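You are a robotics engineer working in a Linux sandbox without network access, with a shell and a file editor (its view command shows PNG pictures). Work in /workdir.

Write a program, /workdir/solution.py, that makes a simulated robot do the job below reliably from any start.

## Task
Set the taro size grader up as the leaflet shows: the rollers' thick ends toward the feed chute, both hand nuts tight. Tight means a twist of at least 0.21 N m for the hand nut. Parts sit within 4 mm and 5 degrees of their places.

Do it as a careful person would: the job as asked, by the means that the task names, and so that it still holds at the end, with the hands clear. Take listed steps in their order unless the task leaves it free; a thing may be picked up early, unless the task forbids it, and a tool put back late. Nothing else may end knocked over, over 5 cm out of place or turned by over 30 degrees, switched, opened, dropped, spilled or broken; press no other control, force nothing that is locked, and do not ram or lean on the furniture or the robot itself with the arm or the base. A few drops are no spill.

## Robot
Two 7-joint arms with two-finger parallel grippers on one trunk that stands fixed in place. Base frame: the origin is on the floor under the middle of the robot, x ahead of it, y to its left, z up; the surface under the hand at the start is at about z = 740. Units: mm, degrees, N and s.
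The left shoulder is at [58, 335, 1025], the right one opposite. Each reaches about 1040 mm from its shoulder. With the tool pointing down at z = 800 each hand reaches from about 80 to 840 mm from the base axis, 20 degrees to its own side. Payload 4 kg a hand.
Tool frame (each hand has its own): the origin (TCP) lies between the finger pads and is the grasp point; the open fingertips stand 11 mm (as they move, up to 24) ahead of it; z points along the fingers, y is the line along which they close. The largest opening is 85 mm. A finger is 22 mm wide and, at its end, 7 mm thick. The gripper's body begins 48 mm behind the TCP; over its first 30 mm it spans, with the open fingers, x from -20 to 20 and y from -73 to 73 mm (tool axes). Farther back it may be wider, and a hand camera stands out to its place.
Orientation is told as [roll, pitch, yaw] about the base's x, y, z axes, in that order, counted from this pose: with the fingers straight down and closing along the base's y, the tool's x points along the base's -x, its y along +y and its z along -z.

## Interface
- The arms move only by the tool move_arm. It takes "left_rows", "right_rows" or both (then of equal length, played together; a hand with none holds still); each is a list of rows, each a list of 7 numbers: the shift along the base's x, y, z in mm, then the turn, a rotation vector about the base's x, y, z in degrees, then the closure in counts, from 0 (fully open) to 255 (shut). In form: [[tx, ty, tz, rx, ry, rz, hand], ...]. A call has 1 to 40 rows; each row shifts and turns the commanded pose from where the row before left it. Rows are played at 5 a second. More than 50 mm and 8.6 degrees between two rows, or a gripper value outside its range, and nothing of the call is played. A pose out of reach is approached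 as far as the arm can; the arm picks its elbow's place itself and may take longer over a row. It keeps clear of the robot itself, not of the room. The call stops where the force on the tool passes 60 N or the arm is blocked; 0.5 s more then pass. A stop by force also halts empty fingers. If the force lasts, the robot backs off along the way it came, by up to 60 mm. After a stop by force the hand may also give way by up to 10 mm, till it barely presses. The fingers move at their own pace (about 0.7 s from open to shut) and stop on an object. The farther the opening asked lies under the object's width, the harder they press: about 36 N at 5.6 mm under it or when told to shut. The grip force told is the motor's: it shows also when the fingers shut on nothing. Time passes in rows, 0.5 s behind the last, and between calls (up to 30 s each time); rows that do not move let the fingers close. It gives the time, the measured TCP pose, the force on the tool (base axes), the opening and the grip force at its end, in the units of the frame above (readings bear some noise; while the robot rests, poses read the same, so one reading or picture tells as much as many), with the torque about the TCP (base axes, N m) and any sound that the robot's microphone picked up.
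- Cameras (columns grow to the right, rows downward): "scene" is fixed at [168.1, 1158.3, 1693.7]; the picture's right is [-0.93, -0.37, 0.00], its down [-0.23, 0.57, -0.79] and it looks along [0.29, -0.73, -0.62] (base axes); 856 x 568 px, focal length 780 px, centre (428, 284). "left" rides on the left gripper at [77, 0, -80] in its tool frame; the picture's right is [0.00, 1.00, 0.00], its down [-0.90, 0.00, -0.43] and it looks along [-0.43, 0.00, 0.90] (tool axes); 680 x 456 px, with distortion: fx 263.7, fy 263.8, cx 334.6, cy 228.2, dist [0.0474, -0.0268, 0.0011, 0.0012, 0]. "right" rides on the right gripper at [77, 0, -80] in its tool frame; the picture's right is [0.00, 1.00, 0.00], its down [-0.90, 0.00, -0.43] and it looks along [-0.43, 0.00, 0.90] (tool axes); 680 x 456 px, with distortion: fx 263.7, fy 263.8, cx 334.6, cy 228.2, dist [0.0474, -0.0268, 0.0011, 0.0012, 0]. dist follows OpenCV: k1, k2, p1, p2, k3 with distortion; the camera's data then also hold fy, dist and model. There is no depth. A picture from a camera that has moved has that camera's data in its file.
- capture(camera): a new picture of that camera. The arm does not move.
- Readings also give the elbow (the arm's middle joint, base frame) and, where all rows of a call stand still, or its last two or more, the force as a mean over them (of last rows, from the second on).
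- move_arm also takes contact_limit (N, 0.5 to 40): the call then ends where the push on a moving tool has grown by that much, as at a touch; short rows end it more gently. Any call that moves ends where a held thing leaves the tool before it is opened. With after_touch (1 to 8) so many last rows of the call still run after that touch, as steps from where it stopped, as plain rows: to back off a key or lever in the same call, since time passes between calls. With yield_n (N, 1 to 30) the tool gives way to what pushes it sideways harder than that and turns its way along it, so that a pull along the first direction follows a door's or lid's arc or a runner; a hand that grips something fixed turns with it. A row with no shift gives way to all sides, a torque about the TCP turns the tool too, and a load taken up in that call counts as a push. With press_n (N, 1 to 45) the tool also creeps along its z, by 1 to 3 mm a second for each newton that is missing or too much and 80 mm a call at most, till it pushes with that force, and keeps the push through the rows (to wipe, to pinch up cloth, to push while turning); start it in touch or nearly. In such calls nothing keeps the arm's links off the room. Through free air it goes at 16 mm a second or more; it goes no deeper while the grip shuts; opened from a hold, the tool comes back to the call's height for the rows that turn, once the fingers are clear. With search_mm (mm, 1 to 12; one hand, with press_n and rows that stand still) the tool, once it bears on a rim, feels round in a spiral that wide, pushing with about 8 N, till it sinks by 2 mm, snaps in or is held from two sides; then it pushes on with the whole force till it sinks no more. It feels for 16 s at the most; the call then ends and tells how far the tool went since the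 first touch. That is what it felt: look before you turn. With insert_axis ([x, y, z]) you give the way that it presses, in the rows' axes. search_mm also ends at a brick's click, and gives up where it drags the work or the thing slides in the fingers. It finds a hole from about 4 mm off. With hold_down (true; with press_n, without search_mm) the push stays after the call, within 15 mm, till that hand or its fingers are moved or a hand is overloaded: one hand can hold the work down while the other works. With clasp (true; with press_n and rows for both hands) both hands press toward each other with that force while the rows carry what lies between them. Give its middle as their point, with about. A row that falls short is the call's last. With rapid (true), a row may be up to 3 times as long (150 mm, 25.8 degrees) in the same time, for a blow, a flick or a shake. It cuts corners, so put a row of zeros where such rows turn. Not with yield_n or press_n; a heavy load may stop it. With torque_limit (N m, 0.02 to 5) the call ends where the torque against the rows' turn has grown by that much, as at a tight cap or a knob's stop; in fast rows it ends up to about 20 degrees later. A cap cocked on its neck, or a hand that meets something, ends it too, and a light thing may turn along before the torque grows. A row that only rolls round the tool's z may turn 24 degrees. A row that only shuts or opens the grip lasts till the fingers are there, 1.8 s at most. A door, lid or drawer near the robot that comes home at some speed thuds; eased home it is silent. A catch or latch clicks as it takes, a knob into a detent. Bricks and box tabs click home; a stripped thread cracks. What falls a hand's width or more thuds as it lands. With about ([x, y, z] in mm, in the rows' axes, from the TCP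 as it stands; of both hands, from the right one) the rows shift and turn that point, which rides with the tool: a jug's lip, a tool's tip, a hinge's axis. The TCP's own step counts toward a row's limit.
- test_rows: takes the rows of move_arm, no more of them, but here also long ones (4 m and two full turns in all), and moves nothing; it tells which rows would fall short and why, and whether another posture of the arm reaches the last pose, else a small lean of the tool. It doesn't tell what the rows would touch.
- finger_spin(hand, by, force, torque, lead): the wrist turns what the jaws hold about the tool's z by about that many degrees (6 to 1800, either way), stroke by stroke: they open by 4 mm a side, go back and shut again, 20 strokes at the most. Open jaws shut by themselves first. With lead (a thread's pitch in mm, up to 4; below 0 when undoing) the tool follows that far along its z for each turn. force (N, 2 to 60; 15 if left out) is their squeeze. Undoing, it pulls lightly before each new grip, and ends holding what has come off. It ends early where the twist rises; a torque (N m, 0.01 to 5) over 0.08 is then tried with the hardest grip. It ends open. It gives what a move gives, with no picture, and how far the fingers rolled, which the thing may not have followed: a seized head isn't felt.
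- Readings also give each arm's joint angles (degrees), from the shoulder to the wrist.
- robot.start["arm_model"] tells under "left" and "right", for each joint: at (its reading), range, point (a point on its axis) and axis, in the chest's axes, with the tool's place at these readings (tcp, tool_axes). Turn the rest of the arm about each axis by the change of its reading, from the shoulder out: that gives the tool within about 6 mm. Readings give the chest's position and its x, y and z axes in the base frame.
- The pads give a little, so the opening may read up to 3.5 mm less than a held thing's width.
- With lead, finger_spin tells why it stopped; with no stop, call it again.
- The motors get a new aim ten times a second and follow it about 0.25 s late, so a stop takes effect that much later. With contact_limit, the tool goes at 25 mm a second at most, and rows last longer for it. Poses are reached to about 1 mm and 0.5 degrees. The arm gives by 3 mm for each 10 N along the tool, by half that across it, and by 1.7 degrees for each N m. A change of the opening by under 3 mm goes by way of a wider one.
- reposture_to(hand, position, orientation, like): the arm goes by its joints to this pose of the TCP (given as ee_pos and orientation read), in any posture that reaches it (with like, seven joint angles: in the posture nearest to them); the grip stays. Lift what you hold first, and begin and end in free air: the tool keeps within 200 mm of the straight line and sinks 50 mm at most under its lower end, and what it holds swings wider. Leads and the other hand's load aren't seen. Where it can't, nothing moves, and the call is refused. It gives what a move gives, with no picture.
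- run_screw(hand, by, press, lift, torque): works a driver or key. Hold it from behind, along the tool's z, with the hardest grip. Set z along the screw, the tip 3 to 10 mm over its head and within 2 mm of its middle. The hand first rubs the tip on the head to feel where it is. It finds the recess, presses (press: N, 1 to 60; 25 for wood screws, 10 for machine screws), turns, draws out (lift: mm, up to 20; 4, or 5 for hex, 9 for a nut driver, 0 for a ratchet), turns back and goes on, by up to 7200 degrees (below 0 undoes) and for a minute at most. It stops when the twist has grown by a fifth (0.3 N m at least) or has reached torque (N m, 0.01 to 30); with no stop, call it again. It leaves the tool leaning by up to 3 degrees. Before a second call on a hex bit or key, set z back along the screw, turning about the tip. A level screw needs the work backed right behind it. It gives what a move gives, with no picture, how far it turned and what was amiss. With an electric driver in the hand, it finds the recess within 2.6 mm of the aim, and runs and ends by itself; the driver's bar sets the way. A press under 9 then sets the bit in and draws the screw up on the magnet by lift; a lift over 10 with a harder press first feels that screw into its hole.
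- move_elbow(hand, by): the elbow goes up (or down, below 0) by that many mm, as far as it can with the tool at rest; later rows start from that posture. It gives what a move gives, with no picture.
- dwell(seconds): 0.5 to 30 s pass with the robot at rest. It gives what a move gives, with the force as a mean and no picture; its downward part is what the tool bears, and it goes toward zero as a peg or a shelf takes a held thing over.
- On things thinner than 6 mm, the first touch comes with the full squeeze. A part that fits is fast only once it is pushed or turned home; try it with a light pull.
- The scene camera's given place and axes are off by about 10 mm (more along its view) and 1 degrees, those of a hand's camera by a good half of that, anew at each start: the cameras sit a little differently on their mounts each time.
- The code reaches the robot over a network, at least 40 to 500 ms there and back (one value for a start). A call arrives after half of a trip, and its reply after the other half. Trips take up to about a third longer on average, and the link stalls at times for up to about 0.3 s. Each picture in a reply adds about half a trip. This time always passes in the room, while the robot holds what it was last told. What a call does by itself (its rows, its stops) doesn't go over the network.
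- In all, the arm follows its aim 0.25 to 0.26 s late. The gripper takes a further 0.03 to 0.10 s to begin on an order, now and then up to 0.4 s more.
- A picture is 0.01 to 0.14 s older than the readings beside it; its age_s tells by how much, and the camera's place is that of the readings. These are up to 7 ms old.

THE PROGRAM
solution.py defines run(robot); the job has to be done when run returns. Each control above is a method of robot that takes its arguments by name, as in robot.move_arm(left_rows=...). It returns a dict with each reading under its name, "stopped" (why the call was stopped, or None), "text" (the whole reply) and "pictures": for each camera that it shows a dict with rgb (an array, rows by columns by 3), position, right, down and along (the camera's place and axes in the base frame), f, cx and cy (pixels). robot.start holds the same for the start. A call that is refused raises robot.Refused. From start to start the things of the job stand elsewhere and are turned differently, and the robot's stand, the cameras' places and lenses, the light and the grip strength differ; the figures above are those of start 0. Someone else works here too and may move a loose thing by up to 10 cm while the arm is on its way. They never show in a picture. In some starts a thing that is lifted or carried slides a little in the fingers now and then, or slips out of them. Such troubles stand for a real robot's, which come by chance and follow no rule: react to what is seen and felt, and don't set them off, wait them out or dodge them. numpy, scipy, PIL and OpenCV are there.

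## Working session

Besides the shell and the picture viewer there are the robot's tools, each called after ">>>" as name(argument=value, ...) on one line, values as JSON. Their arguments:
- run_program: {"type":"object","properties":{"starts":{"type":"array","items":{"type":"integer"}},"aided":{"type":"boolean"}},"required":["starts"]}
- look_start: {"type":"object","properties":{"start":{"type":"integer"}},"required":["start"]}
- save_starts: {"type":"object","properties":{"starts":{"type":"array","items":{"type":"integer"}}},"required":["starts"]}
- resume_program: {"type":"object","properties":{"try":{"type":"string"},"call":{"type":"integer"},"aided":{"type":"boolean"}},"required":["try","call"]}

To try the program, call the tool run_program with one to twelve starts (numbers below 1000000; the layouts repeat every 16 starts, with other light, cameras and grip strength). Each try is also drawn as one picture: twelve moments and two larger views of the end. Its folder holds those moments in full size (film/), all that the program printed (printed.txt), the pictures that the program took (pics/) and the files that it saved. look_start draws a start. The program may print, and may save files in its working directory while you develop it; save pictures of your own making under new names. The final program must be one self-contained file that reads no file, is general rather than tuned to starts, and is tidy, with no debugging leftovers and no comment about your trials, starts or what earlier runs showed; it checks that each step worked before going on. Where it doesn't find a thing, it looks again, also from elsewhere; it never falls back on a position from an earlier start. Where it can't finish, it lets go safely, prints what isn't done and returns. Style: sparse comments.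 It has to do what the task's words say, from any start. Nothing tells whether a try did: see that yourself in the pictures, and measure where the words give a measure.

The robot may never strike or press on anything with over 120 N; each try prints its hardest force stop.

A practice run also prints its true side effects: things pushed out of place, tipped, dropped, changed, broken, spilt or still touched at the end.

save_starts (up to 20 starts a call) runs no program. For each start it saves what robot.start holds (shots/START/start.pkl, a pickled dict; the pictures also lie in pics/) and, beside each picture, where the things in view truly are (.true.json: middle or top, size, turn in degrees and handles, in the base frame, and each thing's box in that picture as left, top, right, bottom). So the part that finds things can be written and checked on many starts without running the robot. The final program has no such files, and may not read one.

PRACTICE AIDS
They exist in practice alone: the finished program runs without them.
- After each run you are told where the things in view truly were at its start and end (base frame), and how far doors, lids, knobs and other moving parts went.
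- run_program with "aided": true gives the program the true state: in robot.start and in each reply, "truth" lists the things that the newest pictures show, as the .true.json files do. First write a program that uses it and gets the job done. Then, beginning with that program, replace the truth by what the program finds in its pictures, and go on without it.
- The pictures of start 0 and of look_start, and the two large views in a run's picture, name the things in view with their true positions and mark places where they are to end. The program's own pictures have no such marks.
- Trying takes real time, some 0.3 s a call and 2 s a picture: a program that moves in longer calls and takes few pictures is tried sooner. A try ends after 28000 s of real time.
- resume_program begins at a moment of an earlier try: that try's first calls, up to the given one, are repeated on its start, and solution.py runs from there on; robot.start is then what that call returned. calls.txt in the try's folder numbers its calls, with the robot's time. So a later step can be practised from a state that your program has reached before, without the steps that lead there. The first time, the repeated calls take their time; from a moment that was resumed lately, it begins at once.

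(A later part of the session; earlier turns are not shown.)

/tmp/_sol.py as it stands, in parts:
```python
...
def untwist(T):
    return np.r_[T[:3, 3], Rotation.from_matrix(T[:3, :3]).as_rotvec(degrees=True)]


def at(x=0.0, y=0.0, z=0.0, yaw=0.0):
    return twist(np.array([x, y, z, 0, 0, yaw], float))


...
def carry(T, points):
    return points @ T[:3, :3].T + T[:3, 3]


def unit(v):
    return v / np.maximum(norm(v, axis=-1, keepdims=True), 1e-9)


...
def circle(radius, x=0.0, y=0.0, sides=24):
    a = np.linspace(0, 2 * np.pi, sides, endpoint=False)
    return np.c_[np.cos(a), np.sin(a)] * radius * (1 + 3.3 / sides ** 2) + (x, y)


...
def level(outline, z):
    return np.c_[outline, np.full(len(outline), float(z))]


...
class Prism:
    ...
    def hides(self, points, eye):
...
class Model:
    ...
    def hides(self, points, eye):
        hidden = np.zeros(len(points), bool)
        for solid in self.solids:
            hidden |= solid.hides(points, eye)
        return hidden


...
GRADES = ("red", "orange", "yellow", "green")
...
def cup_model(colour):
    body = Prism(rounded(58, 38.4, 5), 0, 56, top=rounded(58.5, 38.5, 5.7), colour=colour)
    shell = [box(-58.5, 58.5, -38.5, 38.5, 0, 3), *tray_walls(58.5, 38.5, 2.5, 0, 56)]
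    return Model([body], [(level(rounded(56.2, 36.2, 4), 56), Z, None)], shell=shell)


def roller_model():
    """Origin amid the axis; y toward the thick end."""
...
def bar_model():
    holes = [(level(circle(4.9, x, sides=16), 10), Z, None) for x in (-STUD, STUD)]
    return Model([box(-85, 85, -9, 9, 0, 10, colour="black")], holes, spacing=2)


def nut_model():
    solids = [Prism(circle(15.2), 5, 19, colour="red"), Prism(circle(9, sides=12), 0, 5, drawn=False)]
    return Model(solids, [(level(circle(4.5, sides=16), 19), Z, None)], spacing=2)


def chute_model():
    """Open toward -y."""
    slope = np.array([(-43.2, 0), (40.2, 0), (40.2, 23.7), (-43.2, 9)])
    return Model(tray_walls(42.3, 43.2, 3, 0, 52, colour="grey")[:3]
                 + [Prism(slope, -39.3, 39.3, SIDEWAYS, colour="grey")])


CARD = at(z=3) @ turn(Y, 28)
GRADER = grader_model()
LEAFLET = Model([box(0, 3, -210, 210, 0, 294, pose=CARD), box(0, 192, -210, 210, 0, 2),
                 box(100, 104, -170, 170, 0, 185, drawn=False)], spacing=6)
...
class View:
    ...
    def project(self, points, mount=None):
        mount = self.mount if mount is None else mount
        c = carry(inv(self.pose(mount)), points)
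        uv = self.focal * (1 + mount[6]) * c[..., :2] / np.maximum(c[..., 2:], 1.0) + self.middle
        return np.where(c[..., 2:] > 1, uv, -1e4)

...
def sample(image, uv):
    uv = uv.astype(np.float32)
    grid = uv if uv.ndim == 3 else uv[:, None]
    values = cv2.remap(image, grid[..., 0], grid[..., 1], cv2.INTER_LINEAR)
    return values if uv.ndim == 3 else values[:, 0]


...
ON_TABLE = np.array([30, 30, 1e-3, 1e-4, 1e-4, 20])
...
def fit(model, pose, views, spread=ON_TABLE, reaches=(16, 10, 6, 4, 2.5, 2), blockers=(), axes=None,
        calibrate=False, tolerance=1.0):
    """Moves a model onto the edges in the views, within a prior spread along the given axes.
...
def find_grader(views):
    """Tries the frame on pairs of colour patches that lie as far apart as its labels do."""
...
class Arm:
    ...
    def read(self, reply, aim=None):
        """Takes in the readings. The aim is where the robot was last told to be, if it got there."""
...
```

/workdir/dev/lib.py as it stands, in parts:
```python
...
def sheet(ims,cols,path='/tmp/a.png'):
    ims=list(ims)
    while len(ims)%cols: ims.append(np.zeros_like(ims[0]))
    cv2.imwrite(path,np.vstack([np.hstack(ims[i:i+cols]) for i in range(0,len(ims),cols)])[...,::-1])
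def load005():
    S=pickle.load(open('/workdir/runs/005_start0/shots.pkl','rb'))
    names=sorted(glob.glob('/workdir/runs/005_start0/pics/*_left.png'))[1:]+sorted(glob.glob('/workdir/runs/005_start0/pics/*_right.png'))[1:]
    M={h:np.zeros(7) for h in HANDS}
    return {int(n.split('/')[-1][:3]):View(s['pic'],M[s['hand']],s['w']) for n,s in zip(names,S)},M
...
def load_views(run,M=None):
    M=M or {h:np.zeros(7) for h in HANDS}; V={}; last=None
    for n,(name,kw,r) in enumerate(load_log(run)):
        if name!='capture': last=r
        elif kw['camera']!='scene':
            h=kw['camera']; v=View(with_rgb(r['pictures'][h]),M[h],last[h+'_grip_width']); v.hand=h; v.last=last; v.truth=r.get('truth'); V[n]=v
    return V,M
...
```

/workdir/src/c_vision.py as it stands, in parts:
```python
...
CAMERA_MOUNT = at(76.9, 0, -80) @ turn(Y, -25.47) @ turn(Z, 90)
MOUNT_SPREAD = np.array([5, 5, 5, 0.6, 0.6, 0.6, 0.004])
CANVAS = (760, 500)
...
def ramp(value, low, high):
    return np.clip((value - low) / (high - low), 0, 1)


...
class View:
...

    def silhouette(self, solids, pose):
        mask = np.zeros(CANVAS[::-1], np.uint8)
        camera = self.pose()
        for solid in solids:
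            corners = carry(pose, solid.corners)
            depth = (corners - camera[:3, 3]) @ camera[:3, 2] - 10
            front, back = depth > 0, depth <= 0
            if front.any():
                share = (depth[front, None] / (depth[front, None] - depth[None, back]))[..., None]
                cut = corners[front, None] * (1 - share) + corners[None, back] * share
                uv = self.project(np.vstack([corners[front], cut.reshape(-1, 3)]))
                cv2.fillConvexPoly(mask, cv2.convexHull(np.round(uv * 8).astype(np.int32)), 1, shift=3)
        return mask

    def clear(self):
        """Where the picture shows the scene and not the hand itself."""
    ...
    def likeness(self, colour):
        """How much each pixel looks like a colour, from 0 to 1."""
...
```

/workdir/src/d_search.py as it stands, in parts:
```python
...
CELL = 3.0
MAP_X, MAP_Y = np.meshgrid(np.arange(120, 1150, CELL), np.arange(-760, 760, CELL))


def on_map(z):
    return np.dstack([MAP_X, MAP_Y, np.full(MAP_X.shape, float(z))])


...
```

View /tmp/a.png

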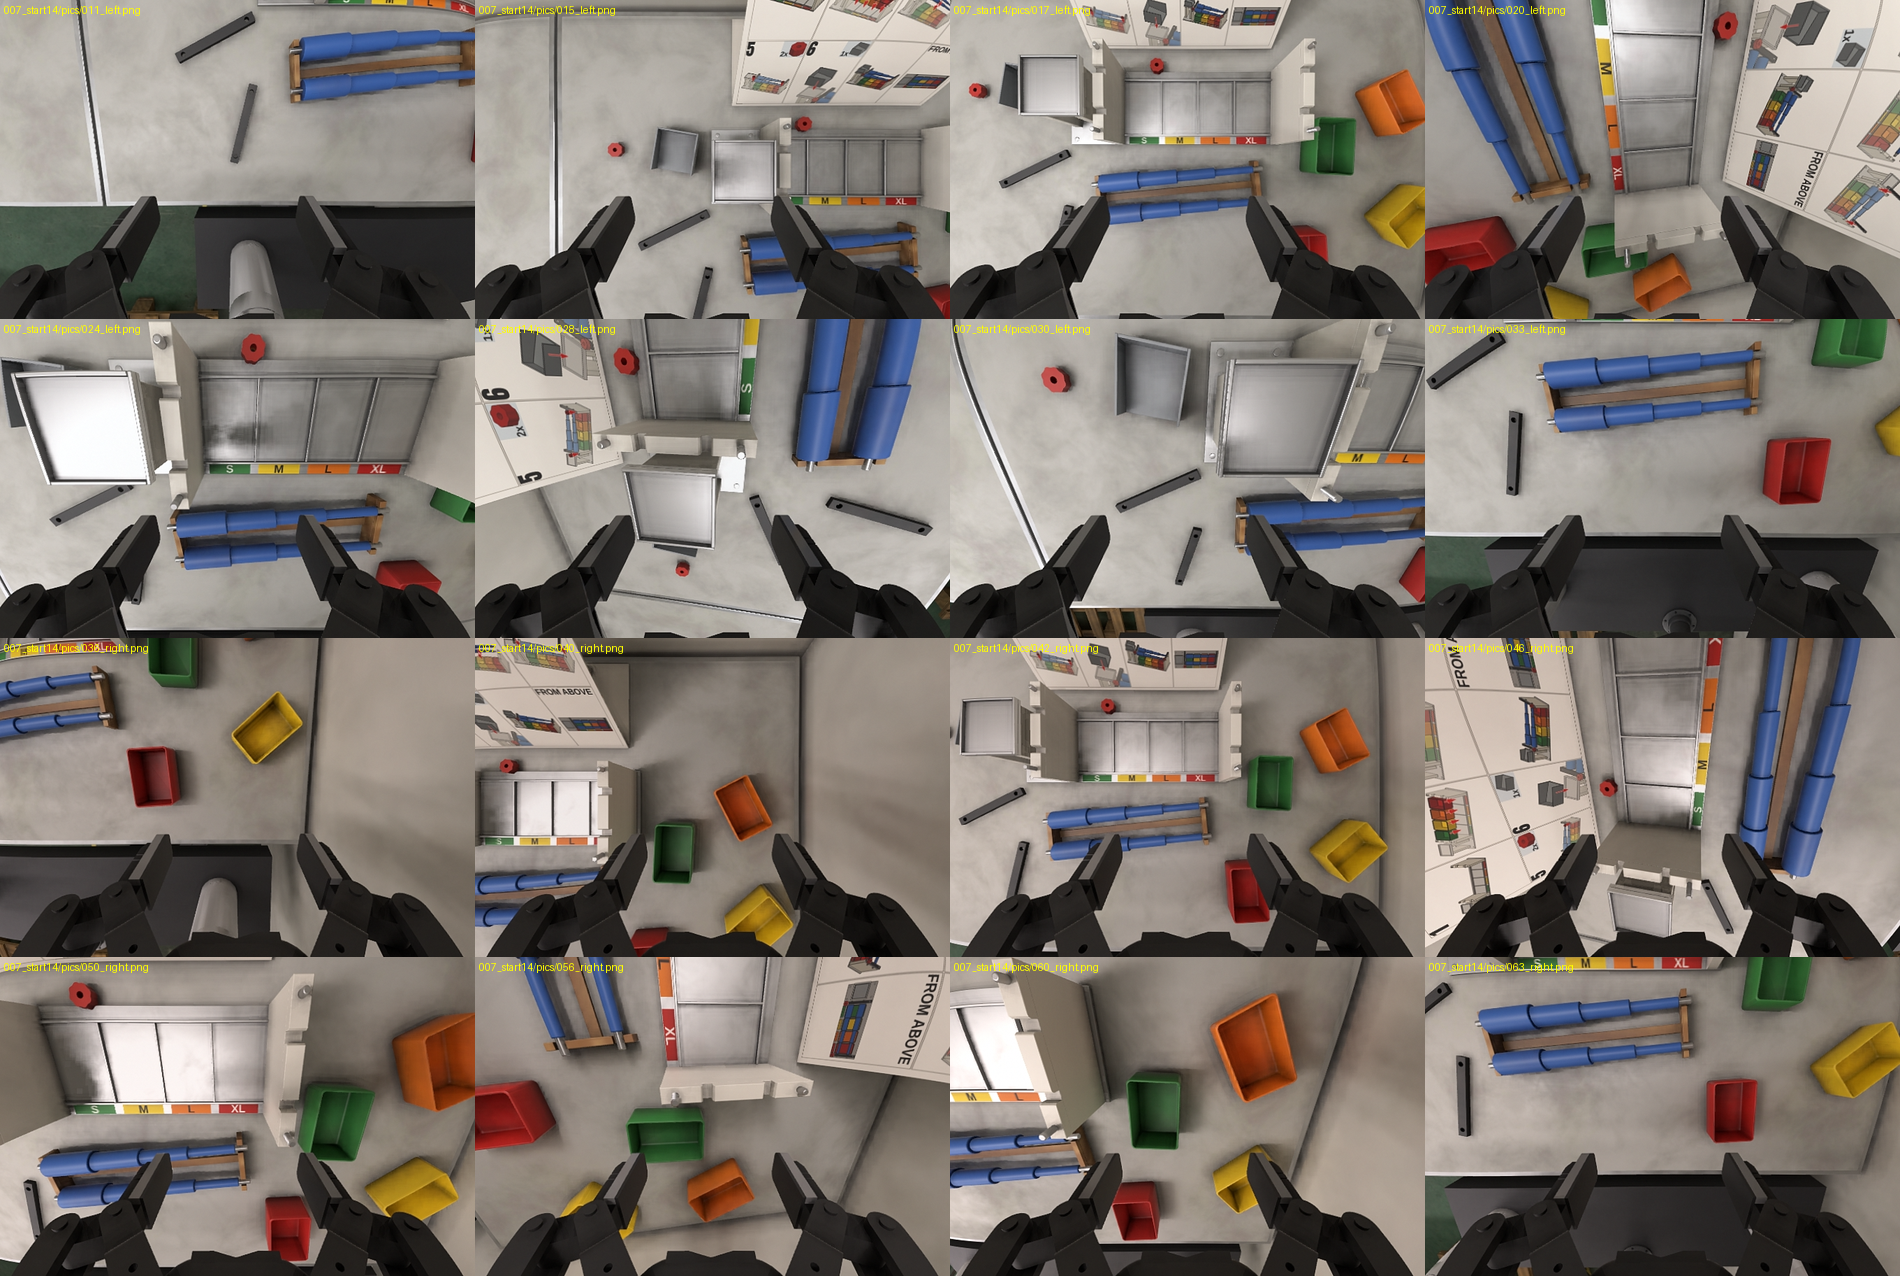

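```bash
cd /workdir; cat >> dev/lib.py <<'E'
def survey(run):
    V,M=load_views(run); vs=list(V.values())
    T=find_grader([vs[2],vs[1]])
    r=fit(GRADER,T,vs[1:7]+vs[9:15],reaches=(10,6,4,2.5,2),calibrate=True)
    return V,M,r
E
cat > /tmp/t2.py <<'E'
import time
exec(open('dev/lib.py').read())
out={}
for run in sorted(glob.glob('runs/007_*')):
    t=time.time(); V,M,r=survey(run); print(run,untwist(r.pose)[[0,1,5]],round(r.match,2),M['left']*[1,1,1,1,1,1,100],M['right']*[1,1,1,1,1,1,100],round(time.time()-t,1))
    out[run]=(M,r.pose)
pickle.dump(out,open('/tmp/cal.pkl','wb'))
V,M=load_views('runs/006_start0'); V5,M5=load005()
for m in (M,M5): m['left'][:]=[ 3.85, -3.0,  2.5, -0.15 ,  0.2,  0.2, 0]
T=at(819.2,54.84,740,-4.64)@CARD
a,b=np.meshgrid(np.arange(220,-220,-.5),np.arange(310,-10,-.5))
P=carry(T,np.dstack([0*a,a,b]))
ims=[]
for v in (V5[3],V[45]):
    im=np.clip(sample(v.rgb,v.project(P))*170,0,255).astype(np.uint8).copy()
    for x in range(-200,201,50): cv2.putText(im,str(x),((220-x)*2,12),0,.4,(255,0,0)); cv2.line(im,((220-x)*2,0),((220-x)*2,20),(255,0,0))
    for x in range(0,301,50): cv2.putText(im,str(x),(0,(310-x)*2),0,.4,(255,0,0)); cv2.line(im,(0,(310-x)*2),(20,(310-x)*2),(255,0,0))
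    ims.append(im)
sheet(ims,2)
E
python3 /tmp/t2.py
```

```text
runs/007_start10 [693.42 -74.77   0.07] 0.81 [ 2.24  2.81  6.61 -0.12  0.28  0.2  -0.05] [-0.6  -0.57  5.72 -0.5  -0.17  0.5  -0.06] 4.3
runs/007_start14 [693.92  24.84  -0.01] 0.82 [ 3.09  0.84  1.17 -0.01  0.06  0.14  0.07] [ -0.44   0.52 -10.71   0.37   0.05   0.37   0.04] 3.6
runs/007_start15 [693.89 -74.91  -0.04] 0.81 [ 6.86 -5.81 -7.75  0.09 -0.21 -0.3  -0.25] [-1.31 -0.87  2.25  0.11  0.45  0.66 -0.01] 3.4
runs/007_start17 [693.93  25.83   0.07] 0.81 [-5.48 -0.36 -0.83  0.31  0.14 -0.54  0.02] [-1.64 -1.   -3.57 -0.47  0.42 -0.54 -0.01] 3.2
runs/007_start2 [694.56  25.41  -0.07] 0.79 [ 2.52 -7.02 -1.5  -0.5  -0.1   0.19 -0.08] [  2.5   -4.   -11.32  -0.38  -0.01   0.08  -0.16] 3.5
runs/007_start3 [693.47  25.01   0.08] 0.8 [ 1.84 -8.83  3.76 -0.06  0.4  -0.56 -0.03] [ 6.26  5.27  0.23  0.65  0.62  0.6  -0.08] 3.5
runs/007_start5 [694.49  26.29  -0.03] 0.79 [  0.64   1.54 -13.24  -0.38   0.48   0.27  -0.16] [  0.08  -2.92 -11.37  -0.72   0.19  -0.13  -0.18] 3.8
runs/007_start7 [693.66 -75.17   0.  ] 0.79 [ 4.56  4.72 -0.37  0.28  0.15 -0.65  0.03] [-1.56  2.46  0.13 -0.31  0.46 -0.68  0.02] 3.9
```

View /tmp/a.png

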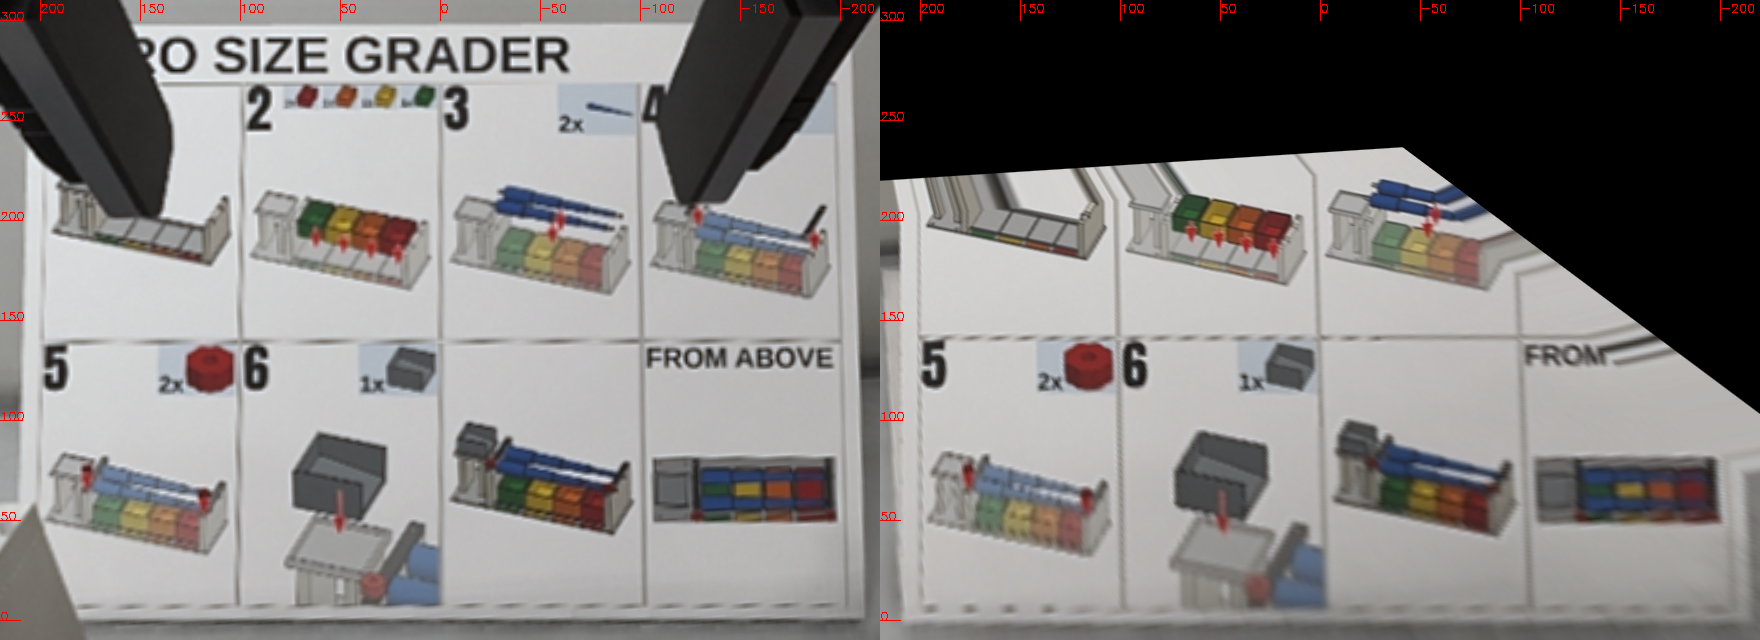

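```bash
cd /workdir; python3 - <<'E'
s=open('src/c_vision.py').read()
s=s.replace("MOUNT_SPREAD = np.array([5, 5, 5, 0.6, 0.6, 0.6, 0.004])","MOUNT_SPREAD = np.array([5, 5, 8, 0.6, 0.6, 0.6, 0.001])")
s=s.replace('''                else:
                    tint =''','''                elif colour == "ink":
                    layer = ramp(soft.min(2) / ground, 0.9, 0.4)
                else:
                    tint =''')
s=s.replace('''    def silhouette(self''','''    def flatten(self, image, plane, size):
        """The image as it lies on a plane; the plane's x and y axes are one pixel long."""
        focal = self.focal * (1 + self.mount[6])
        lens = np.array([[focal, 0, self.middle[0]], [0, focal, self.middle[1]], [0, 0, 1]])
        homography = lens @ (inv(self.pose()) @ plane)[:3, [0, 1, 3]]
        ahead = homography[2, 0] * np.arange(size[0]) + homography[2, 1] * np.arange(size[1])[:, None] > -homography[2, 2]
        return cv2.warpPerspective(image, homography, size, flags=cv2.INTER_LINEAR | cv2.WARP_INVERSE_MAP) * ahead

    def unhidden(self, blockers):
        """Where neither the hand nor one of the blockers is in the picture."""
        mask = sum((self.silhouette(model.solids, pose) for model, pose in blockers), np.zeros_like(self.clear()))
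        return ((cv2.dilate(mask, np.ones((3, 3))) == 0) * self.clear()).astype(np.float32)

    def silhouette(self''')
open('src/c_vision.py','w').write(s)
s=open('src/d_search.py').read()
s=s.replace('''MAP_X, MAP_Y = np.meshgrid(np.arange(120, 1150, CELL), np.arange(-760, 760, CELL))


def on_map(z):
    return np.dstack([MAP_X, MAP_Y, np.full(MAP_X.shape, float(z))])
''','''MAP = (400, 560)
PRINTED = [(50, 72), (-50, 60), (-130, 65), (-175, 65), (115, 125), (15, 125), (35, 197), (65, 202)]
BLANK = [(-50, 20), (-150, 20), (150, 20), (-50, 125), (50, 153), (150, 100), (-150, 103), (88, 80), (12, 88)]


def map_plane(origin, z):
    """The grid on which pictures are laid flat, square to the grader."""
    return origin @ at(-CELL * MAP[0] / 2 - 90, -CELL * MAP[1] / 2, z) @ np.diag([CELL, CELL, 1, 1])
''')
s+='''

def find_leaflet(views, grader):
    """Slides the leaflet's pattern of drawings and blanks about behind the grader."""
    spots = carry(CARD, np.c_[np.zeros(len(PRINTED + BLANK)), PRINTED + BLANK])
    signs = np.r_[np.full(len(PRINTED), 1 / len(PRINTED)), np.full(len(BLANK), -1 / len(BLANK))]
    shifts = level(np.mgrid[85:300:6, -400:400:8].reshape(2, -1).T, 0)
    layers = [(v, cv2.blur(v.likeness("ink"), (7, 7)), v.unhidden([(GRADER, grader)])) for v in views]
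    guesses = []
    for yaw in range(-30, 31, 3):
        points = carry(grader, shifts[:, None] + carry(at(yaw=yaw), spots))
        ink, seen = 0.2, 0.5
        for view, layer, usable in layers:
            uv = view.project(points)
            weight = sample(usable, uv)
            ink, seen = ink + weight * sample(layer, uv), seen + weight
        scores = ink / seen @ signs
        guesses.append((scores.max(), grader @ at(*shifts[scores.argmax()], yaw)))
    score, pose = max(guesses, key=lambda guess: guess[0])
    return fit(LEAFLET, pose, views, np.array([5, 5, 1e-3, 1e-4, 1e-4, 2]), (6, 4, 3), [(GRADER, grader)]).pose, score
'''
open('src/d_search.py','w').write(s)
E
cat > /tmp/t2.py <<'E'
import time
exec(open('dev/lib.py').read())
cal=pickle.load(open('/tmp/cal.pkl','rb')); ims=[]; out={}
import matplotlib; matplotlib.use('Agg')
E
cat > /tmp/t2.py <<'E'
import time
exec(open('dev/lib.py').read())
cal=pickle.load(open('/tmp/cal.pkl','rb')); ims=[]; out={}
for run,(M,G) in cal.items():
    V,M=load_views(run,M); vs=list(V.values())
    r=fit(GRADER,G,vs[1:7]+vs[9:15],reaches=(4,2.5,2,2),calibrate=True); G=r.pose
    print(run,untwist(r.pose)[[0,1,5]],round(r.match,2),M['left']*[1,1,1,1,1,1,100],M['right']*[1,1,1,1,1,1,100])
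    t=time.time(); Lf,sc=find_leaflet([vs[k] for k in (1,2,3,5,9,10,11)],G)
    tr=[x for v in vs for x in (v.truth or []) if x['name']=='leaflet'][:1]
    print('   leaflet',carry(Lf,np.array([96.,0,0])),untwist(Lf)[5],sc,[(x['centre'],x['yaw']) for x in tr],time.time()-t)
    out[run]=(M,G,Lf)
    tot=0;n=1e-3
    for v in vs:
        w=v.flatten(v.unhidden([(GRADER,G),(LEAFLET,Lf)]),map_plane(G,0),MAP)
        tot=tot+w*v.flatten(v.rgb.mean(2),map_plane(G,0),MAP); n=n+w
    ims.append(np.repeat(np.clip(tot/n*200,0,255).astype(np.uint8)[...,None],3,2))
pickle.dump(out,open('/tmp/cal2.pkl','wb'))
sheet(ims,4)
E
python3 /tmp/t2.py
```

```text
runs/007_start10 [693.42 -74.77   0.08] 0.81 [ 2.02  2.84  6.58 -0.1   0.32  0.2  -0.01] [-0.57 -0.56  5.61 -0.5  -0.17  0.5  -0.01]
   leaflet [914.1   72.61 740.  ] 3.420121796571278 0.8484569572740132 [([913.0, 72.0, 873.0], -87.0)] 2.2152886390686035
runs/007_start14 [693.9   24.89  -0.01] 0.82 [ 3.03  0.9   1.31 -0.    0.06  0.14  0.01] [ -0.48   0.55 -10.76   0.38   0.06   0.37   0.01]
   leaflet [929.59  64.89 740.  ] -0.11691418131766018 0.8455784685081905 [([928.0, 65.0, 873.0], -90.0)] 2.106903553009033
runs/007_start15 [693.91 -74.92  -0.04] 0.81 [ 6.73 -5.8  -8.31  0.1  -0.18 -0.29 -0.02] [-1.27 -0.84  2.24  0.12  0.45  0.66 -0.  ]
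   leaflet [881.9  -28.48 740.  ] 0.07416829630921896 0.8567227009269925 [([880.0, -28.0, 873.0], -90.0)] 1.5793116092681885
runs/007_start17 [693.92  25.84   0.08] 0.82 [-5.52 -0.33 -0.78  0.32  0.15 -0.54  0.  ] [-1.65 -1.01 -3.6  -0.47  0.42 -0.54  0.  ]
   leaflet [916.79  91.08 740.  ] 0.6334535575991752 0.8562298539198107 [([915.0, 90.0, 873.0], -89.0)] 1.8144280910491943
runs/007_start2 [694.56  25.41  -0.06] 0.8 [ 2.46 -7.02 -1.64 -0.5  -0.09  0.19 -0.01] [  2.58  -3.98 -11.71  -0.37  -0.03   0.08  -0.01]
   leaflet [909.22  22.02 740.  ] -2.4991629326587423 0.8188648358401325 [([907.0, 22.0, 873.0], -92.0)] 1.6291956901550293
runs/007_start3 [693.48  24.99   0.08] 0.8 [ 1.8  -8.83  3.69 -0.06  0.41 -0.57 -0.01] [ 6.36  5.25  0.1   0.65  0.6   0.6  -0.01]
   leaflet [903.46 -14.79 740.  ] -3.159265672485318 0.8328268923279312 [([902.0, -14.0, 873.0], -93.0)] 1.9656405448913574
runs/007_start5 [694.5   26.28  -0.03] 0.79 [  0.6    1.53 -13.62  -0.38   0.49   0.28  -0.01] [  0.2   -2.92 -11.79  -0.72   0.17  -0.13  -0.01]
   leaflet [897.66  90.15 740.  ] -3.8912829823478225 0.8387542402164804 [([895.0, 89.0, 873.0], -94.0)] 1.9835231304168701
runs/007_start7 [693.65 -75.17  -0.  ] 0.79 [ 4.5   4.72 -0.29  0.28  0.16 -0.65  0.  ] [-1.59  2.49  0.12 -0.31  0.47 -0.68  0.  ]
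   leaflet [906.71 -87.81 740.  ] 6.007682495408025 0.8163629016942449 [([905.0, -87.0, 873.0], -84.0)] 1.9265179634094238
```

View /tmp/a.png

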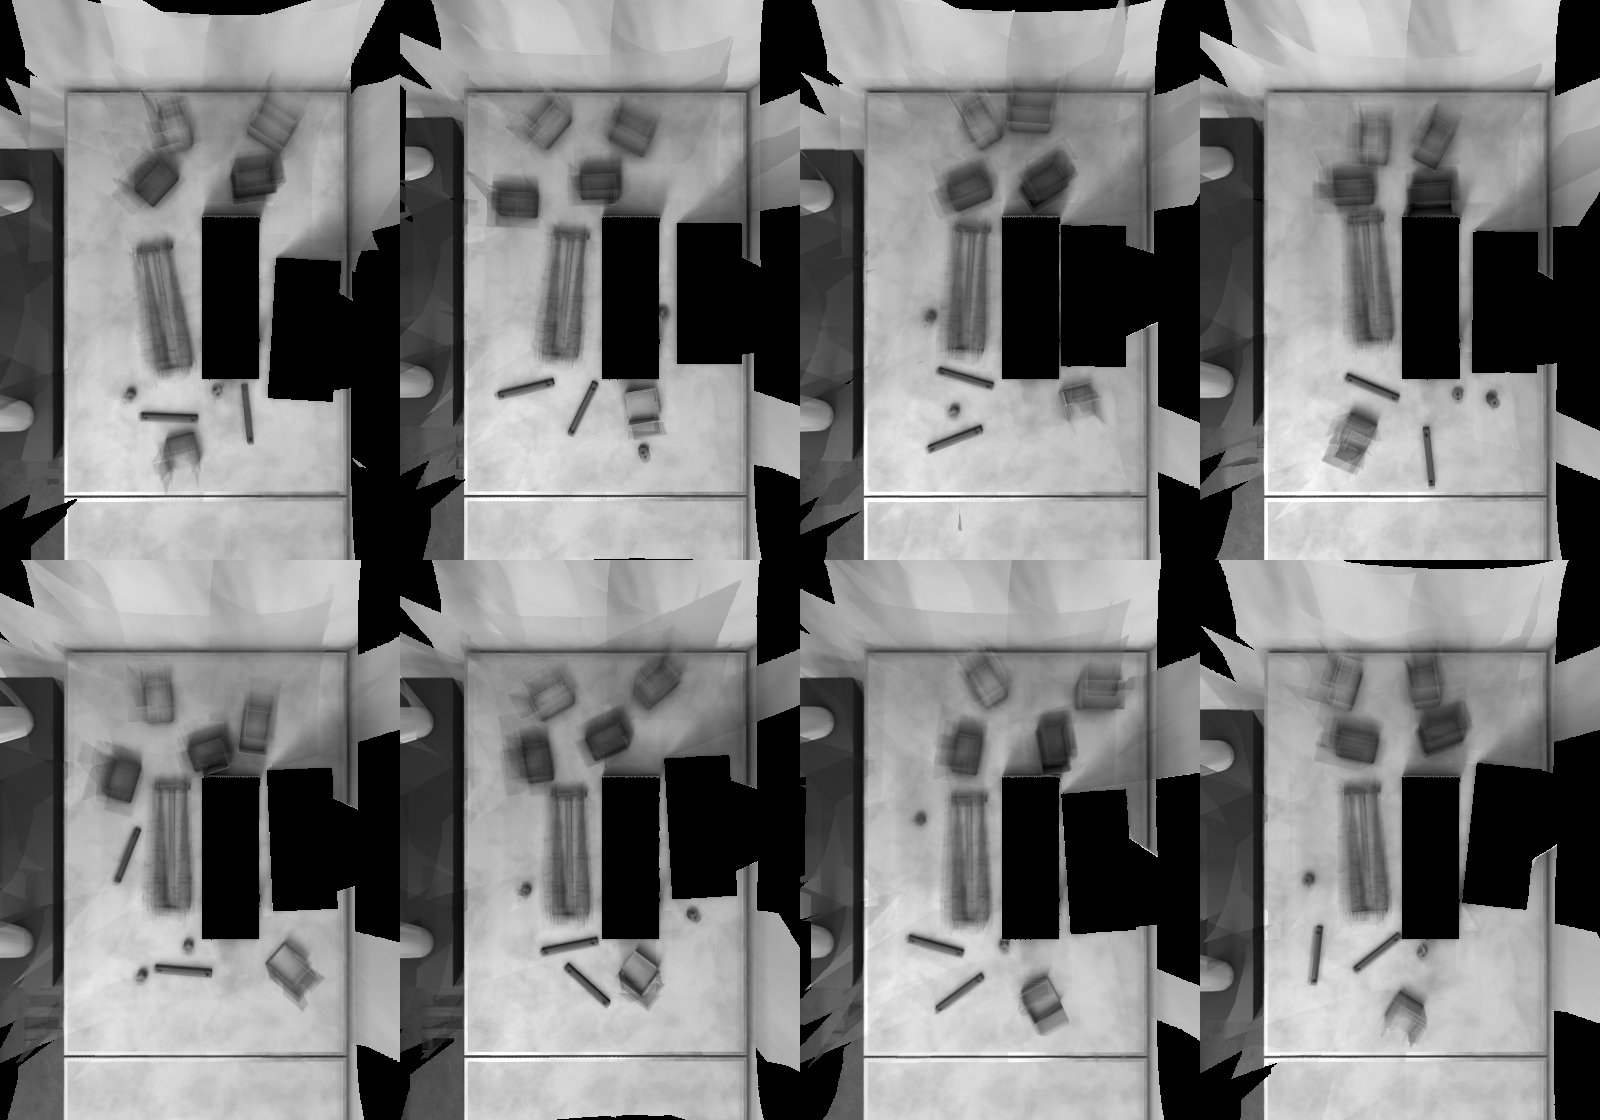

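```bash
cd /workdir; python3 - <<'E'
s=open('src/d_search.py').read()
s=s.replace('''    score, pose = max(guesses, key=lambda guess: guess[0])
    return fit(LEAFLET, pose, views, np.array([5, 5, 1e-3, 1e-4, 1e-4, 2]), (6, 4, 3), [(GRADER, grader)]).pose, score
''','''    score, pose = max(guesses, key=lambda guess: guess[0])
    return fit(LEAFLET, pose, views, ON_TABLE, (6, 4, 3), [(GRADER, grader)]).pose if score > 0.4 else None


def find_bench(views, grader, blockers):
    """The bench's extent in the grader's frame, from the dark lines along its edges."""
    plane, total, seen = map_plane(grader, 0), 0, 0
    for view in views:
        weight = view.flatten(view.unhidden(blockers), plane, MAP)
        total, seen = total + weight * view.flatten(view.rgb.mean(2), plane, MAP), seen + weight
    light = np.ma.masked_where(seen < 0.9, total / np.maximum(seen, 0.9))
    limits = np.zeros((2, 2))
    for axis, side in itertools.product((0, 1), (0, 1)):
        order = slice(None, None, 2 * side - 1)
        lines = (light if axis else light.T)[order]
        place = (map_plane(np.eye(4), 0)[axis, 3] + CELL * np.arange(MAP[axis]))[order]
        middle = lines[:, lines.shape[1] // 4:lines.shape[1] * 5 // 6]
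        fall = np.ma.median(middle[:-3] - middle[3:], axis=1).filled(0)
        fall *= (place[:-3] * (2 * side - 1) > 310) & (middle[3:].count(1) > 60)
        limits[side, axis] = place[1 + np.argmax(fall > 0.6 * fall.max())]
    return limits


def colour_fill(model, pose, views, blockers):
    """The share of the model's outline that has its colour."""
    filled = area = 0
    for view in views:
        body = view.silhouette([s for s in model.solids if s.colour], pose)
        rows, columns = np.nonzero(body * view.clear())
        pixels = np.c_[columns, rows][::1 + len(rows) // 300]
        if len(pixels):
            camera = view.pose()
            rays = unit(np.c_[pixels - view.middle, np.full(len(pixels), view.focal)]) @ camera[:3, :3].T
            points = camera[:3, 3] + rays * (norm(carry(pose, model.centre) - camera[:3, 3]) - model.radius / 2)
            for other, other_pose in blockers:
                free = ~other.hides(carry(inv(other_pose), points), carry(inv(other_pose), camera[:3, 3]))
                pixels, points = pixels[free], points[free]
            filled += view.likeness(model.solids[0].colour)[pixels[:, 1], pixels[:, 0]].sum()
            area += len(pixels)
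    return filled / max(area, 1)


def footprints(model, rest, views, masks, origin, region):
    """Guesses (score, pose) at which the model, resting so on the table, fills a patch of its colour."""
    corners = carry(rest, np.vstack([s.corners for s in model.solids if s.colour]))
    low, high = corners[:, 2].min(), corners[:, 2].max()
    squareness = np.mean(np.minimum(corners[:, 2] - low, high - corners[:, 2]) < 1)
    heights = [0.9 * low + 0.1 * high, 0.1 * low + 0.9 * high] if squareness > 0.5 else [(low + high) / 2]
    planes, total, seen = [map_plane(origin, z) for z in heights], 0, 0
    for view, mask in zip(views, masks):
        weight = np.min([view.flatten(mask, plane, MAP) for plane in planes], axis=0)
        like = np.min([view.flatten(view.likeness(model.solids[0].colour), plane, MAP) for plane in planes], axis=0)
        total, seen = total + weight * like, seen + weight
    evidence = ((total + 0.03) / (seen + 0.1) * region).astype(np.float32)
    half, yaws, scores = int(model.radius / CELL) + 8, np.arange(0, 360, 10), []
    for yaw in yaws:
        shape = np.zeros((2 * half + 1, 2 * half + 1), np.uint8)
        outline = cv2.convexHull(np.round((carry(at(yaw=yaw), corners)[:, :2] / CELL + half) * 8).astype(np.int32))
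        cv2.fillConvexPoly(shape, outline, 1, shift=3)
        core, ring = cv2.erode(shape, np.ones((3, 3))), cv2.dilate(shape, np.ones((7, 7))) - shape
        scores.append(cv2.filter2D(evidence, -1, (core / core.sum() - ring / ring.sum()).astype(np.float32)))
    best, guesses = np.max(scores, axis=0), []
    while best.max() > 0.25 and len(guesses) < 5:
        row, column = np.unravel_index(best.argmax(), best.shape)
        x, y, _ = carry(map_plane(np.eye(4), 0), np.array([column, row, 0.0]))
        guesses.append((best.max(), origin @ at(x, y, 0, yaws[np.argmax([s[row, column] for s in scores])]) @ rest))
        cv2.circle(best, (int(column), int(row)), int(min(model.radius, 50) / CELL), 0, -1)
    return guesses
''')
open('src/d_search.py','w').write(s)
E
cat > /tmp/t2.py <<'E'
import time
exec(open('dev/lib.py').read())
cal=pickle.load(open('/tmp/cal2.pkl','rb')); ims=[]; out={}
K={g:(cup_model(g),np.eye(4)) for g in GRADES}; K.update(roller=(roller_model(),at(z=30.5)),bar=(bar_model(),np.eye(4)),nut=(nut_model(),np.eye(4)),chute=(chute_model(),np.eye(4)))
for run,(M,G,Lf) in cal.items():
    V,M=load_views(run,M); vs=list(V.values()); B=[(GRADER,G),(LEAFLET,Lf)]
    t=time.time(); lim=find_bench(vs,G,B); print(run,lim.ravel(),time.time()-t)
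    masks=[v.unhidden(B) for v in vs]
    g=carry(map_plane(np.eye(4),0),np.dstack([*np.meshgrid(np.arange(MAP[0]),np.arange(MAP[1])),np.zeros(MAP[::-1])]))[...,:2]
    region=((g>lim[0])&(g<lim[1])).all(2)
    truth={(x['name'],tuple(x['centre'])) for v in vs for x in v.truth}
    for k,(m,rest) in K.items():
        t=time.time(); gs=footprints(m,rest,vs,masks,G,region)
        tr=np.array([c for n,c in truth if k in n and 'rest' not in n])
        print('  ',k,' '.join(f'{s:.2f}/{norm(tr[:,:2]-T[:2,3],axis=1).min():.0f}/{colour_fill(m,T,vs,B):.2f}' for s,T in gs),f'  {time.time()-t:.1f}s')
E
python3 /tmp/t2.py
```

```text
runs/007_start10 [-495. -561.  342.  639.] 0.5158960819244385
   red 0.84/4/0.96 0.36/50/0.61 0.35/48/0.60   1.9s
   orange 0.67/5/0.95 0.32/52/0.56 0.27/47/0.62   1.7s
   yellow 0.75/1/0.95 0.38/51/0.73 0.35/49/0.55   1.6s
   green 0.81/1/0.86 0.35/49/0.63 0.32/48/0.56   1.7s
   roller 0.92/7/0.92 0.89/4/0.90 0.79/42/0.76 0.77/45/0.71 0.70/56/0.80   2.2s
   bar 0.81/2/0.85 0.71/2/0.78 0.54/52/0.68 0.54/51/0.55 0.54/46/0.70   2.4s
   nut 0.97/2/0.86 0.94/2/0.79 0.46/573/0.87 0.41/645/0.89 0.27/14/0.50   1.5s
   chute    1.7s
runs/007_start14 [-495. -558.  342.  639.] 0.571835994720459
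   red 0.86/2/0.92 0.37/46/0.54 0.34/50/0.81   1.8s
   orange 0.77/2/0.94 0.33/46/0.55 0.31/51/0.40   1.7s
   yellow 0.77/3/0.98 0.34/49/0.52 0.33/48/0.42   1.7s
   green 0.84/2/0.85 0.33/48/0.66 0.32/49/0.55   1.8s
   roller 0.59/70/0.67 0.57/6/0.73 0.57/71/0.69 0.56/7/0.75 0.56/42/0.66   2.0s
   bar 0.80/2/0.79 0.74/5/0.80 0.59/46/0.69 0.56/53/0.62 0.52/46/0.69   2.4s
   nut 0.96/1/0.88 0.83/2/0.90 0.48/481/0.91 0.41/513/0.89 0.32/569/0.90   1.3s
   chute 0.43/3/0.43   1.8s
runs/007_start15 [-495. -558.  339.  639.] 0.4227619171142578
   red 0.85/2/0.97 0.35/48/0.65 0.34/49/0.59   1.7s
   orange 0.66/4/0.91 0.35/45/0.57 0.32/51/0.50   1.3s
   yellow 0.76/3/0.98 0.38/45/0.56 0.38/52/0.78   1.2s
   green 0.79/1/0.85 0.34/49/0.62 0.31/48/0.53   1.4s
   roller 0.68/3/0.80 0.67/1/0.79 0.63/48/0.71 0.63/50/0.68 0.59/75/0.71   1.8s
   bar 0.86/4/0.83 0.75/3/0.80 0.57/45/0.75 0.56/52/0.52 0.53/49/0.63   2.3s
   nut 0.98/1/0.90 0.96/3/0.84 0.44/335/0.90 0.42/397/0.92 0.29/13/0.52   1.3s
   chute 0.27/3/0.28   1.7s
runs/007_start17 [-495. -561.  342.  639.] 0.47967028617858887
   red 0.85/2/0.96 0.35/50/0.68 0.34/46/0.56   1.6s
   orange 0.82/4/0.96 0.41/44/0.61 0.39/53/0.73   1.4s
   yellow 0.79/4/0.94 0.38/51/0.76 0.38/45/0.59   1.4s
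   green 0.66/2/0.80 0.28/47/0.49   1.4s
   roller 0.59/5/0.75 0.58/71/0.68 0.57/3/0.76 0.57/68/0.68 0.56/43/0.70   2.0s
   bar 0.78/2/0.86 0.72/2/0.76 0.56/47/0.60 0.55/50/0.66 0.52/50/0.70   2.1s
   nut 0.96/0/0.88 0.94/2/0.84 0.44/634/0.91 0.37/671/0.90 0.33/683/0.91   1.4s
   chute    1.8s
runs/007_start2 [-495. -561.  339.  639.] 0.6233296394348145
   red 0.86/0/0.95 0.35/51/0.65 0.35/48/0.65   1.8s
   orange 0.83/1/0.98 0.41/50/0.68 0.39/48/0.71   1.7s
   yellow 0.76/3/0.97 0.38/51/0.74 0.38/46/0.62   1.8s
   green 0.73/1/0.82 0.29/49/0.59 0.25/50/0.43   1.8s
   roller 0.94/5/0.92 0.91/5/0.91 0.77/46/0.74 0.76/46/0.76 0.72/56/0.82   2.1s
   bar 0.91/2/0.82 0.70/1/0.83 0.62/50/0.58 0.62/47/0.70 0.52/48/0.62   2.1s
   nut 0.97/1/0.84 0.96/3/0.83 0.46/471/0.89 0.43/547/0.93 0.31/503/0.85   1.1s
   chute 0.46/3/0.42   1.5s
runs/007_start3 [-495. -558.  336.  639.] 0.46700477600097656
   red 0.84/3/0.95 0.38/46/0.60 0.37/51/0.72   1.9s
   orange 0.75/3/0.99 0.38/49/0.83 0.36/49/0.65   1.4s
   yellow 0.76/1/0.98 0.33/48/0.60 0.32/49/0.49   1.7s
   green 0.80/2/0.86 0.33/47/0.46 0.32/49/0.62   1.6s
   roller 0.90/5/0.91 0.88/4/0.89 0.75/47/0.75 0.75/48/0.69 0.70/52/0.80   2.0s
   bar 0.87/3/0.90 0.83/4/0.90 0.59/46/0.74 0.59/46/0.75 0.54/51/0.71   2.3s
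   nut 0.97/2/0.89 0.95/0/0.90 0.49/345/0.88 0.39/329/0.92 0.35/434/0.91   1.3s
   chute 0.37/0/0.36   1.9s
runs/007_start5 [-495. -558.  345.  642.] 0.6162219047546387
   red 0.88/1/0.95 0.39/48/0.54 0.39/49/0.68   1.6s
   orange 0.73/2/0.98 0.33/46/0.40 0.31/50/0.71   1.6s
   yellow 0.79/1/0.99 0.38/48/0.81 0.37/48/0.65   1.8s
   green 0.82/4/0.84 0.40/47/0.58 0.31/50/0.53   1.4s
   roller 0.91/4/0.91 0.88/6/0.89 0.76/45/0.74 0.75/47/0.74 0.71/52/0.80   1.9s
   bar 0.73/2/0.78 0.70/2/0.80 0.56/51/0.50 0.51/47/0.73 0.50/50/0.53   2.0s
   nut 0.97/3/0.85 0.93/2/0.83 0.46/212/0.88 0.37/184/0.92 0.35/294/0.92   1.3s
   chute 0.28/11/0.33   1.9s
runs/007_start7 [-495. -558.  339.  642.] 0.5818684101104736
   red 0.84/1/0.95 0.36/49/0.71 0.33/48/0.55   1.5s
   orange 0.80/4/0.94 0.39/44/0.60 0.36/53/0.82   1.7s
   yellow 0.75/2/0.97 0.36/48/0.67 0.33/48/0.41   1.7s
   green 0.85/3/0.86 0.34/48/0.48 0.33/49/0.62   1.7s
   roller 0.65/3/0.77 0.63/5/0.73 0.61/45/0.70 0.61/43/0.67 0.59/72/0.69   1.8s
   bar 0.86/1/0.87 0.72/1/0.77 0.61/50/0.76 0.58/48/0.67 0.54/49/0.48   2.2s
   nut 0.97/1/0.91 0.92/1/0.75 0.50/401/0.90 0.37/454/0.93 0.37/386/0.89   1.1s
   chute    1.6s
```

```bash
cd /workdir; cat > /tmp/t2.py <<'E'
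import time
exec(open('dev/lib.py').read())
cal=pickle.load(open('/tmp/cal2.pkl','rb')); ims=[]; ims2=[]; ims3=[]
m=chute_model()
for run,(M,G,Lf) in cal.items():
    V,M=load_views(run,M); vs=list(V.values()); B=[(GRADER,G),(LEAFLET,Lf)]
    x=[x for v in vs for x in v.truth if 'chute' in x['name']][0]; T=at(*x['centre'][:2],740,x['yaw']+90)
    for k in (1,6):
        v=vs[k]; s=cv2.erode(v.silhouette(m.solids,T),np.ones((3,3)))*v.unhidden(B)>0
        ring=(cv2.dilate(v.silhouette(m.solids,T),np.ones((31,31)))-cv2.dilate(v.silhouette(m.solids,T),np.ones((5,5))))*v.unhidden(B)>0
        soft=cv2.GaussianBlur(v.rgb,(0,0),1.2); tint=np.log((soft[...,2]+.02)/(soft[...,0]+.02)); val=soft.mean(2)
        if s.sum()>50: print(run[9:],k,'tint',np.percentile(tint[s],[10,50,90]),np.percentile(tint[ring],[10,50,90]),'val',np.percentile(val[s],[10,50,90]),np.percentile(val[ring],[10,50,90]))
        if k==1:
            c=tuple(map(float,v.project(carry(T,m.centre))))
            crop=lambda im:cv2.getRectSubPix(np.clip(im,0,255).astype(np.uint8),(240,240),c)
            ims.append(crop(v.rgb*170)); ims2.append(crop(np.repeat(tint[...,None]*800+100,3,2))); ims3.append(crop(np.repeat(v.likeness('grey')[...,None]*255,3,2)))
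sheet(ims+ims2+ims3,8)
E
python3 /tmp/t2.py
```

```text
start10 1 tint [0.02 0.07 0.08] [-0.01  0.    0.01] val [0.35 0.72 0.9 ] [0.64 0.96 1.05]
start10 6 tint [0.   0.05 0.08] [-0.02  0.    0.01] val [0.32 0.47 0.89] [0.59 0.98 1.07]
start14 1 tint [0.06 0.08 0.08] [-0.02 -0.    0.  ] val [0.37 0.69 0.8 ] [0.48 0.87 0.94]
start14 6 tint [0.06 0.08 0.08] [-0.03 -0.01  0.  ] val [0.32 0.69 0.81] [0.39 0.81 0.9 ]
start15 1 tint [0.07 0.09 0.1 ] [-0.02  0.    0.01] val [0.53 0.67 0.79] [0.71 0.85 0.96]
start15 6 tint [0.03 0.05 0.07] [-0.02 -0.    0.  ] val [0.43 0.68 0.78] [0.54 0.75 0.88]
start17 1 tint [0.02 0.07 0.08] [-0.02  0.    0.01] val [0.3  0.56 0.87] [0.53 0.84 0.98]
start17 6 tint [0.01 0.05 0.07] [-0.02 -0.    0.01] val [0.3  0.42 0.83] [0.6  0.99 1.06]
start2 1 tint [0.07 0.09 0.09] [-0.01  0.    0.01] val [0.42 0.64 0.79] [0.79 0.91 0.98]
start3 1 tint [0.06 0.08 0.08] [-0.02 -0.    0.01] val [0.31 0.62 0.73] [0.56 0.88 0.99]
start3 6 tint [0.05 0.07 0.08] [-0.03 -0.01 -0.  ] val [0.27 0.62 0.76] [0.45 0.84 0.96]
start5 1 tint [0.03 0.08 0.09] [-0.    0.    0.01] val [0.32 0.56 0.74] [0.75 0.95 1.02]
start5 6 tint [0.04 0.08 0.09] [-0.01  0.01  0.01] val [0.27 0.53 0.74] [0.61 0.93 1.01]
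start7 1 tint [0.03 0.08 0.09] [-0.01  0.01  0.01] val [0.47 0.79 0.91] [0.66 0.91 1.01]
start7 6 tint [0.01 0.07 0.08] [-0.02 -0.    0.01] val [0.37 0.74 0.93] [0.64 0.99 1.06]
```

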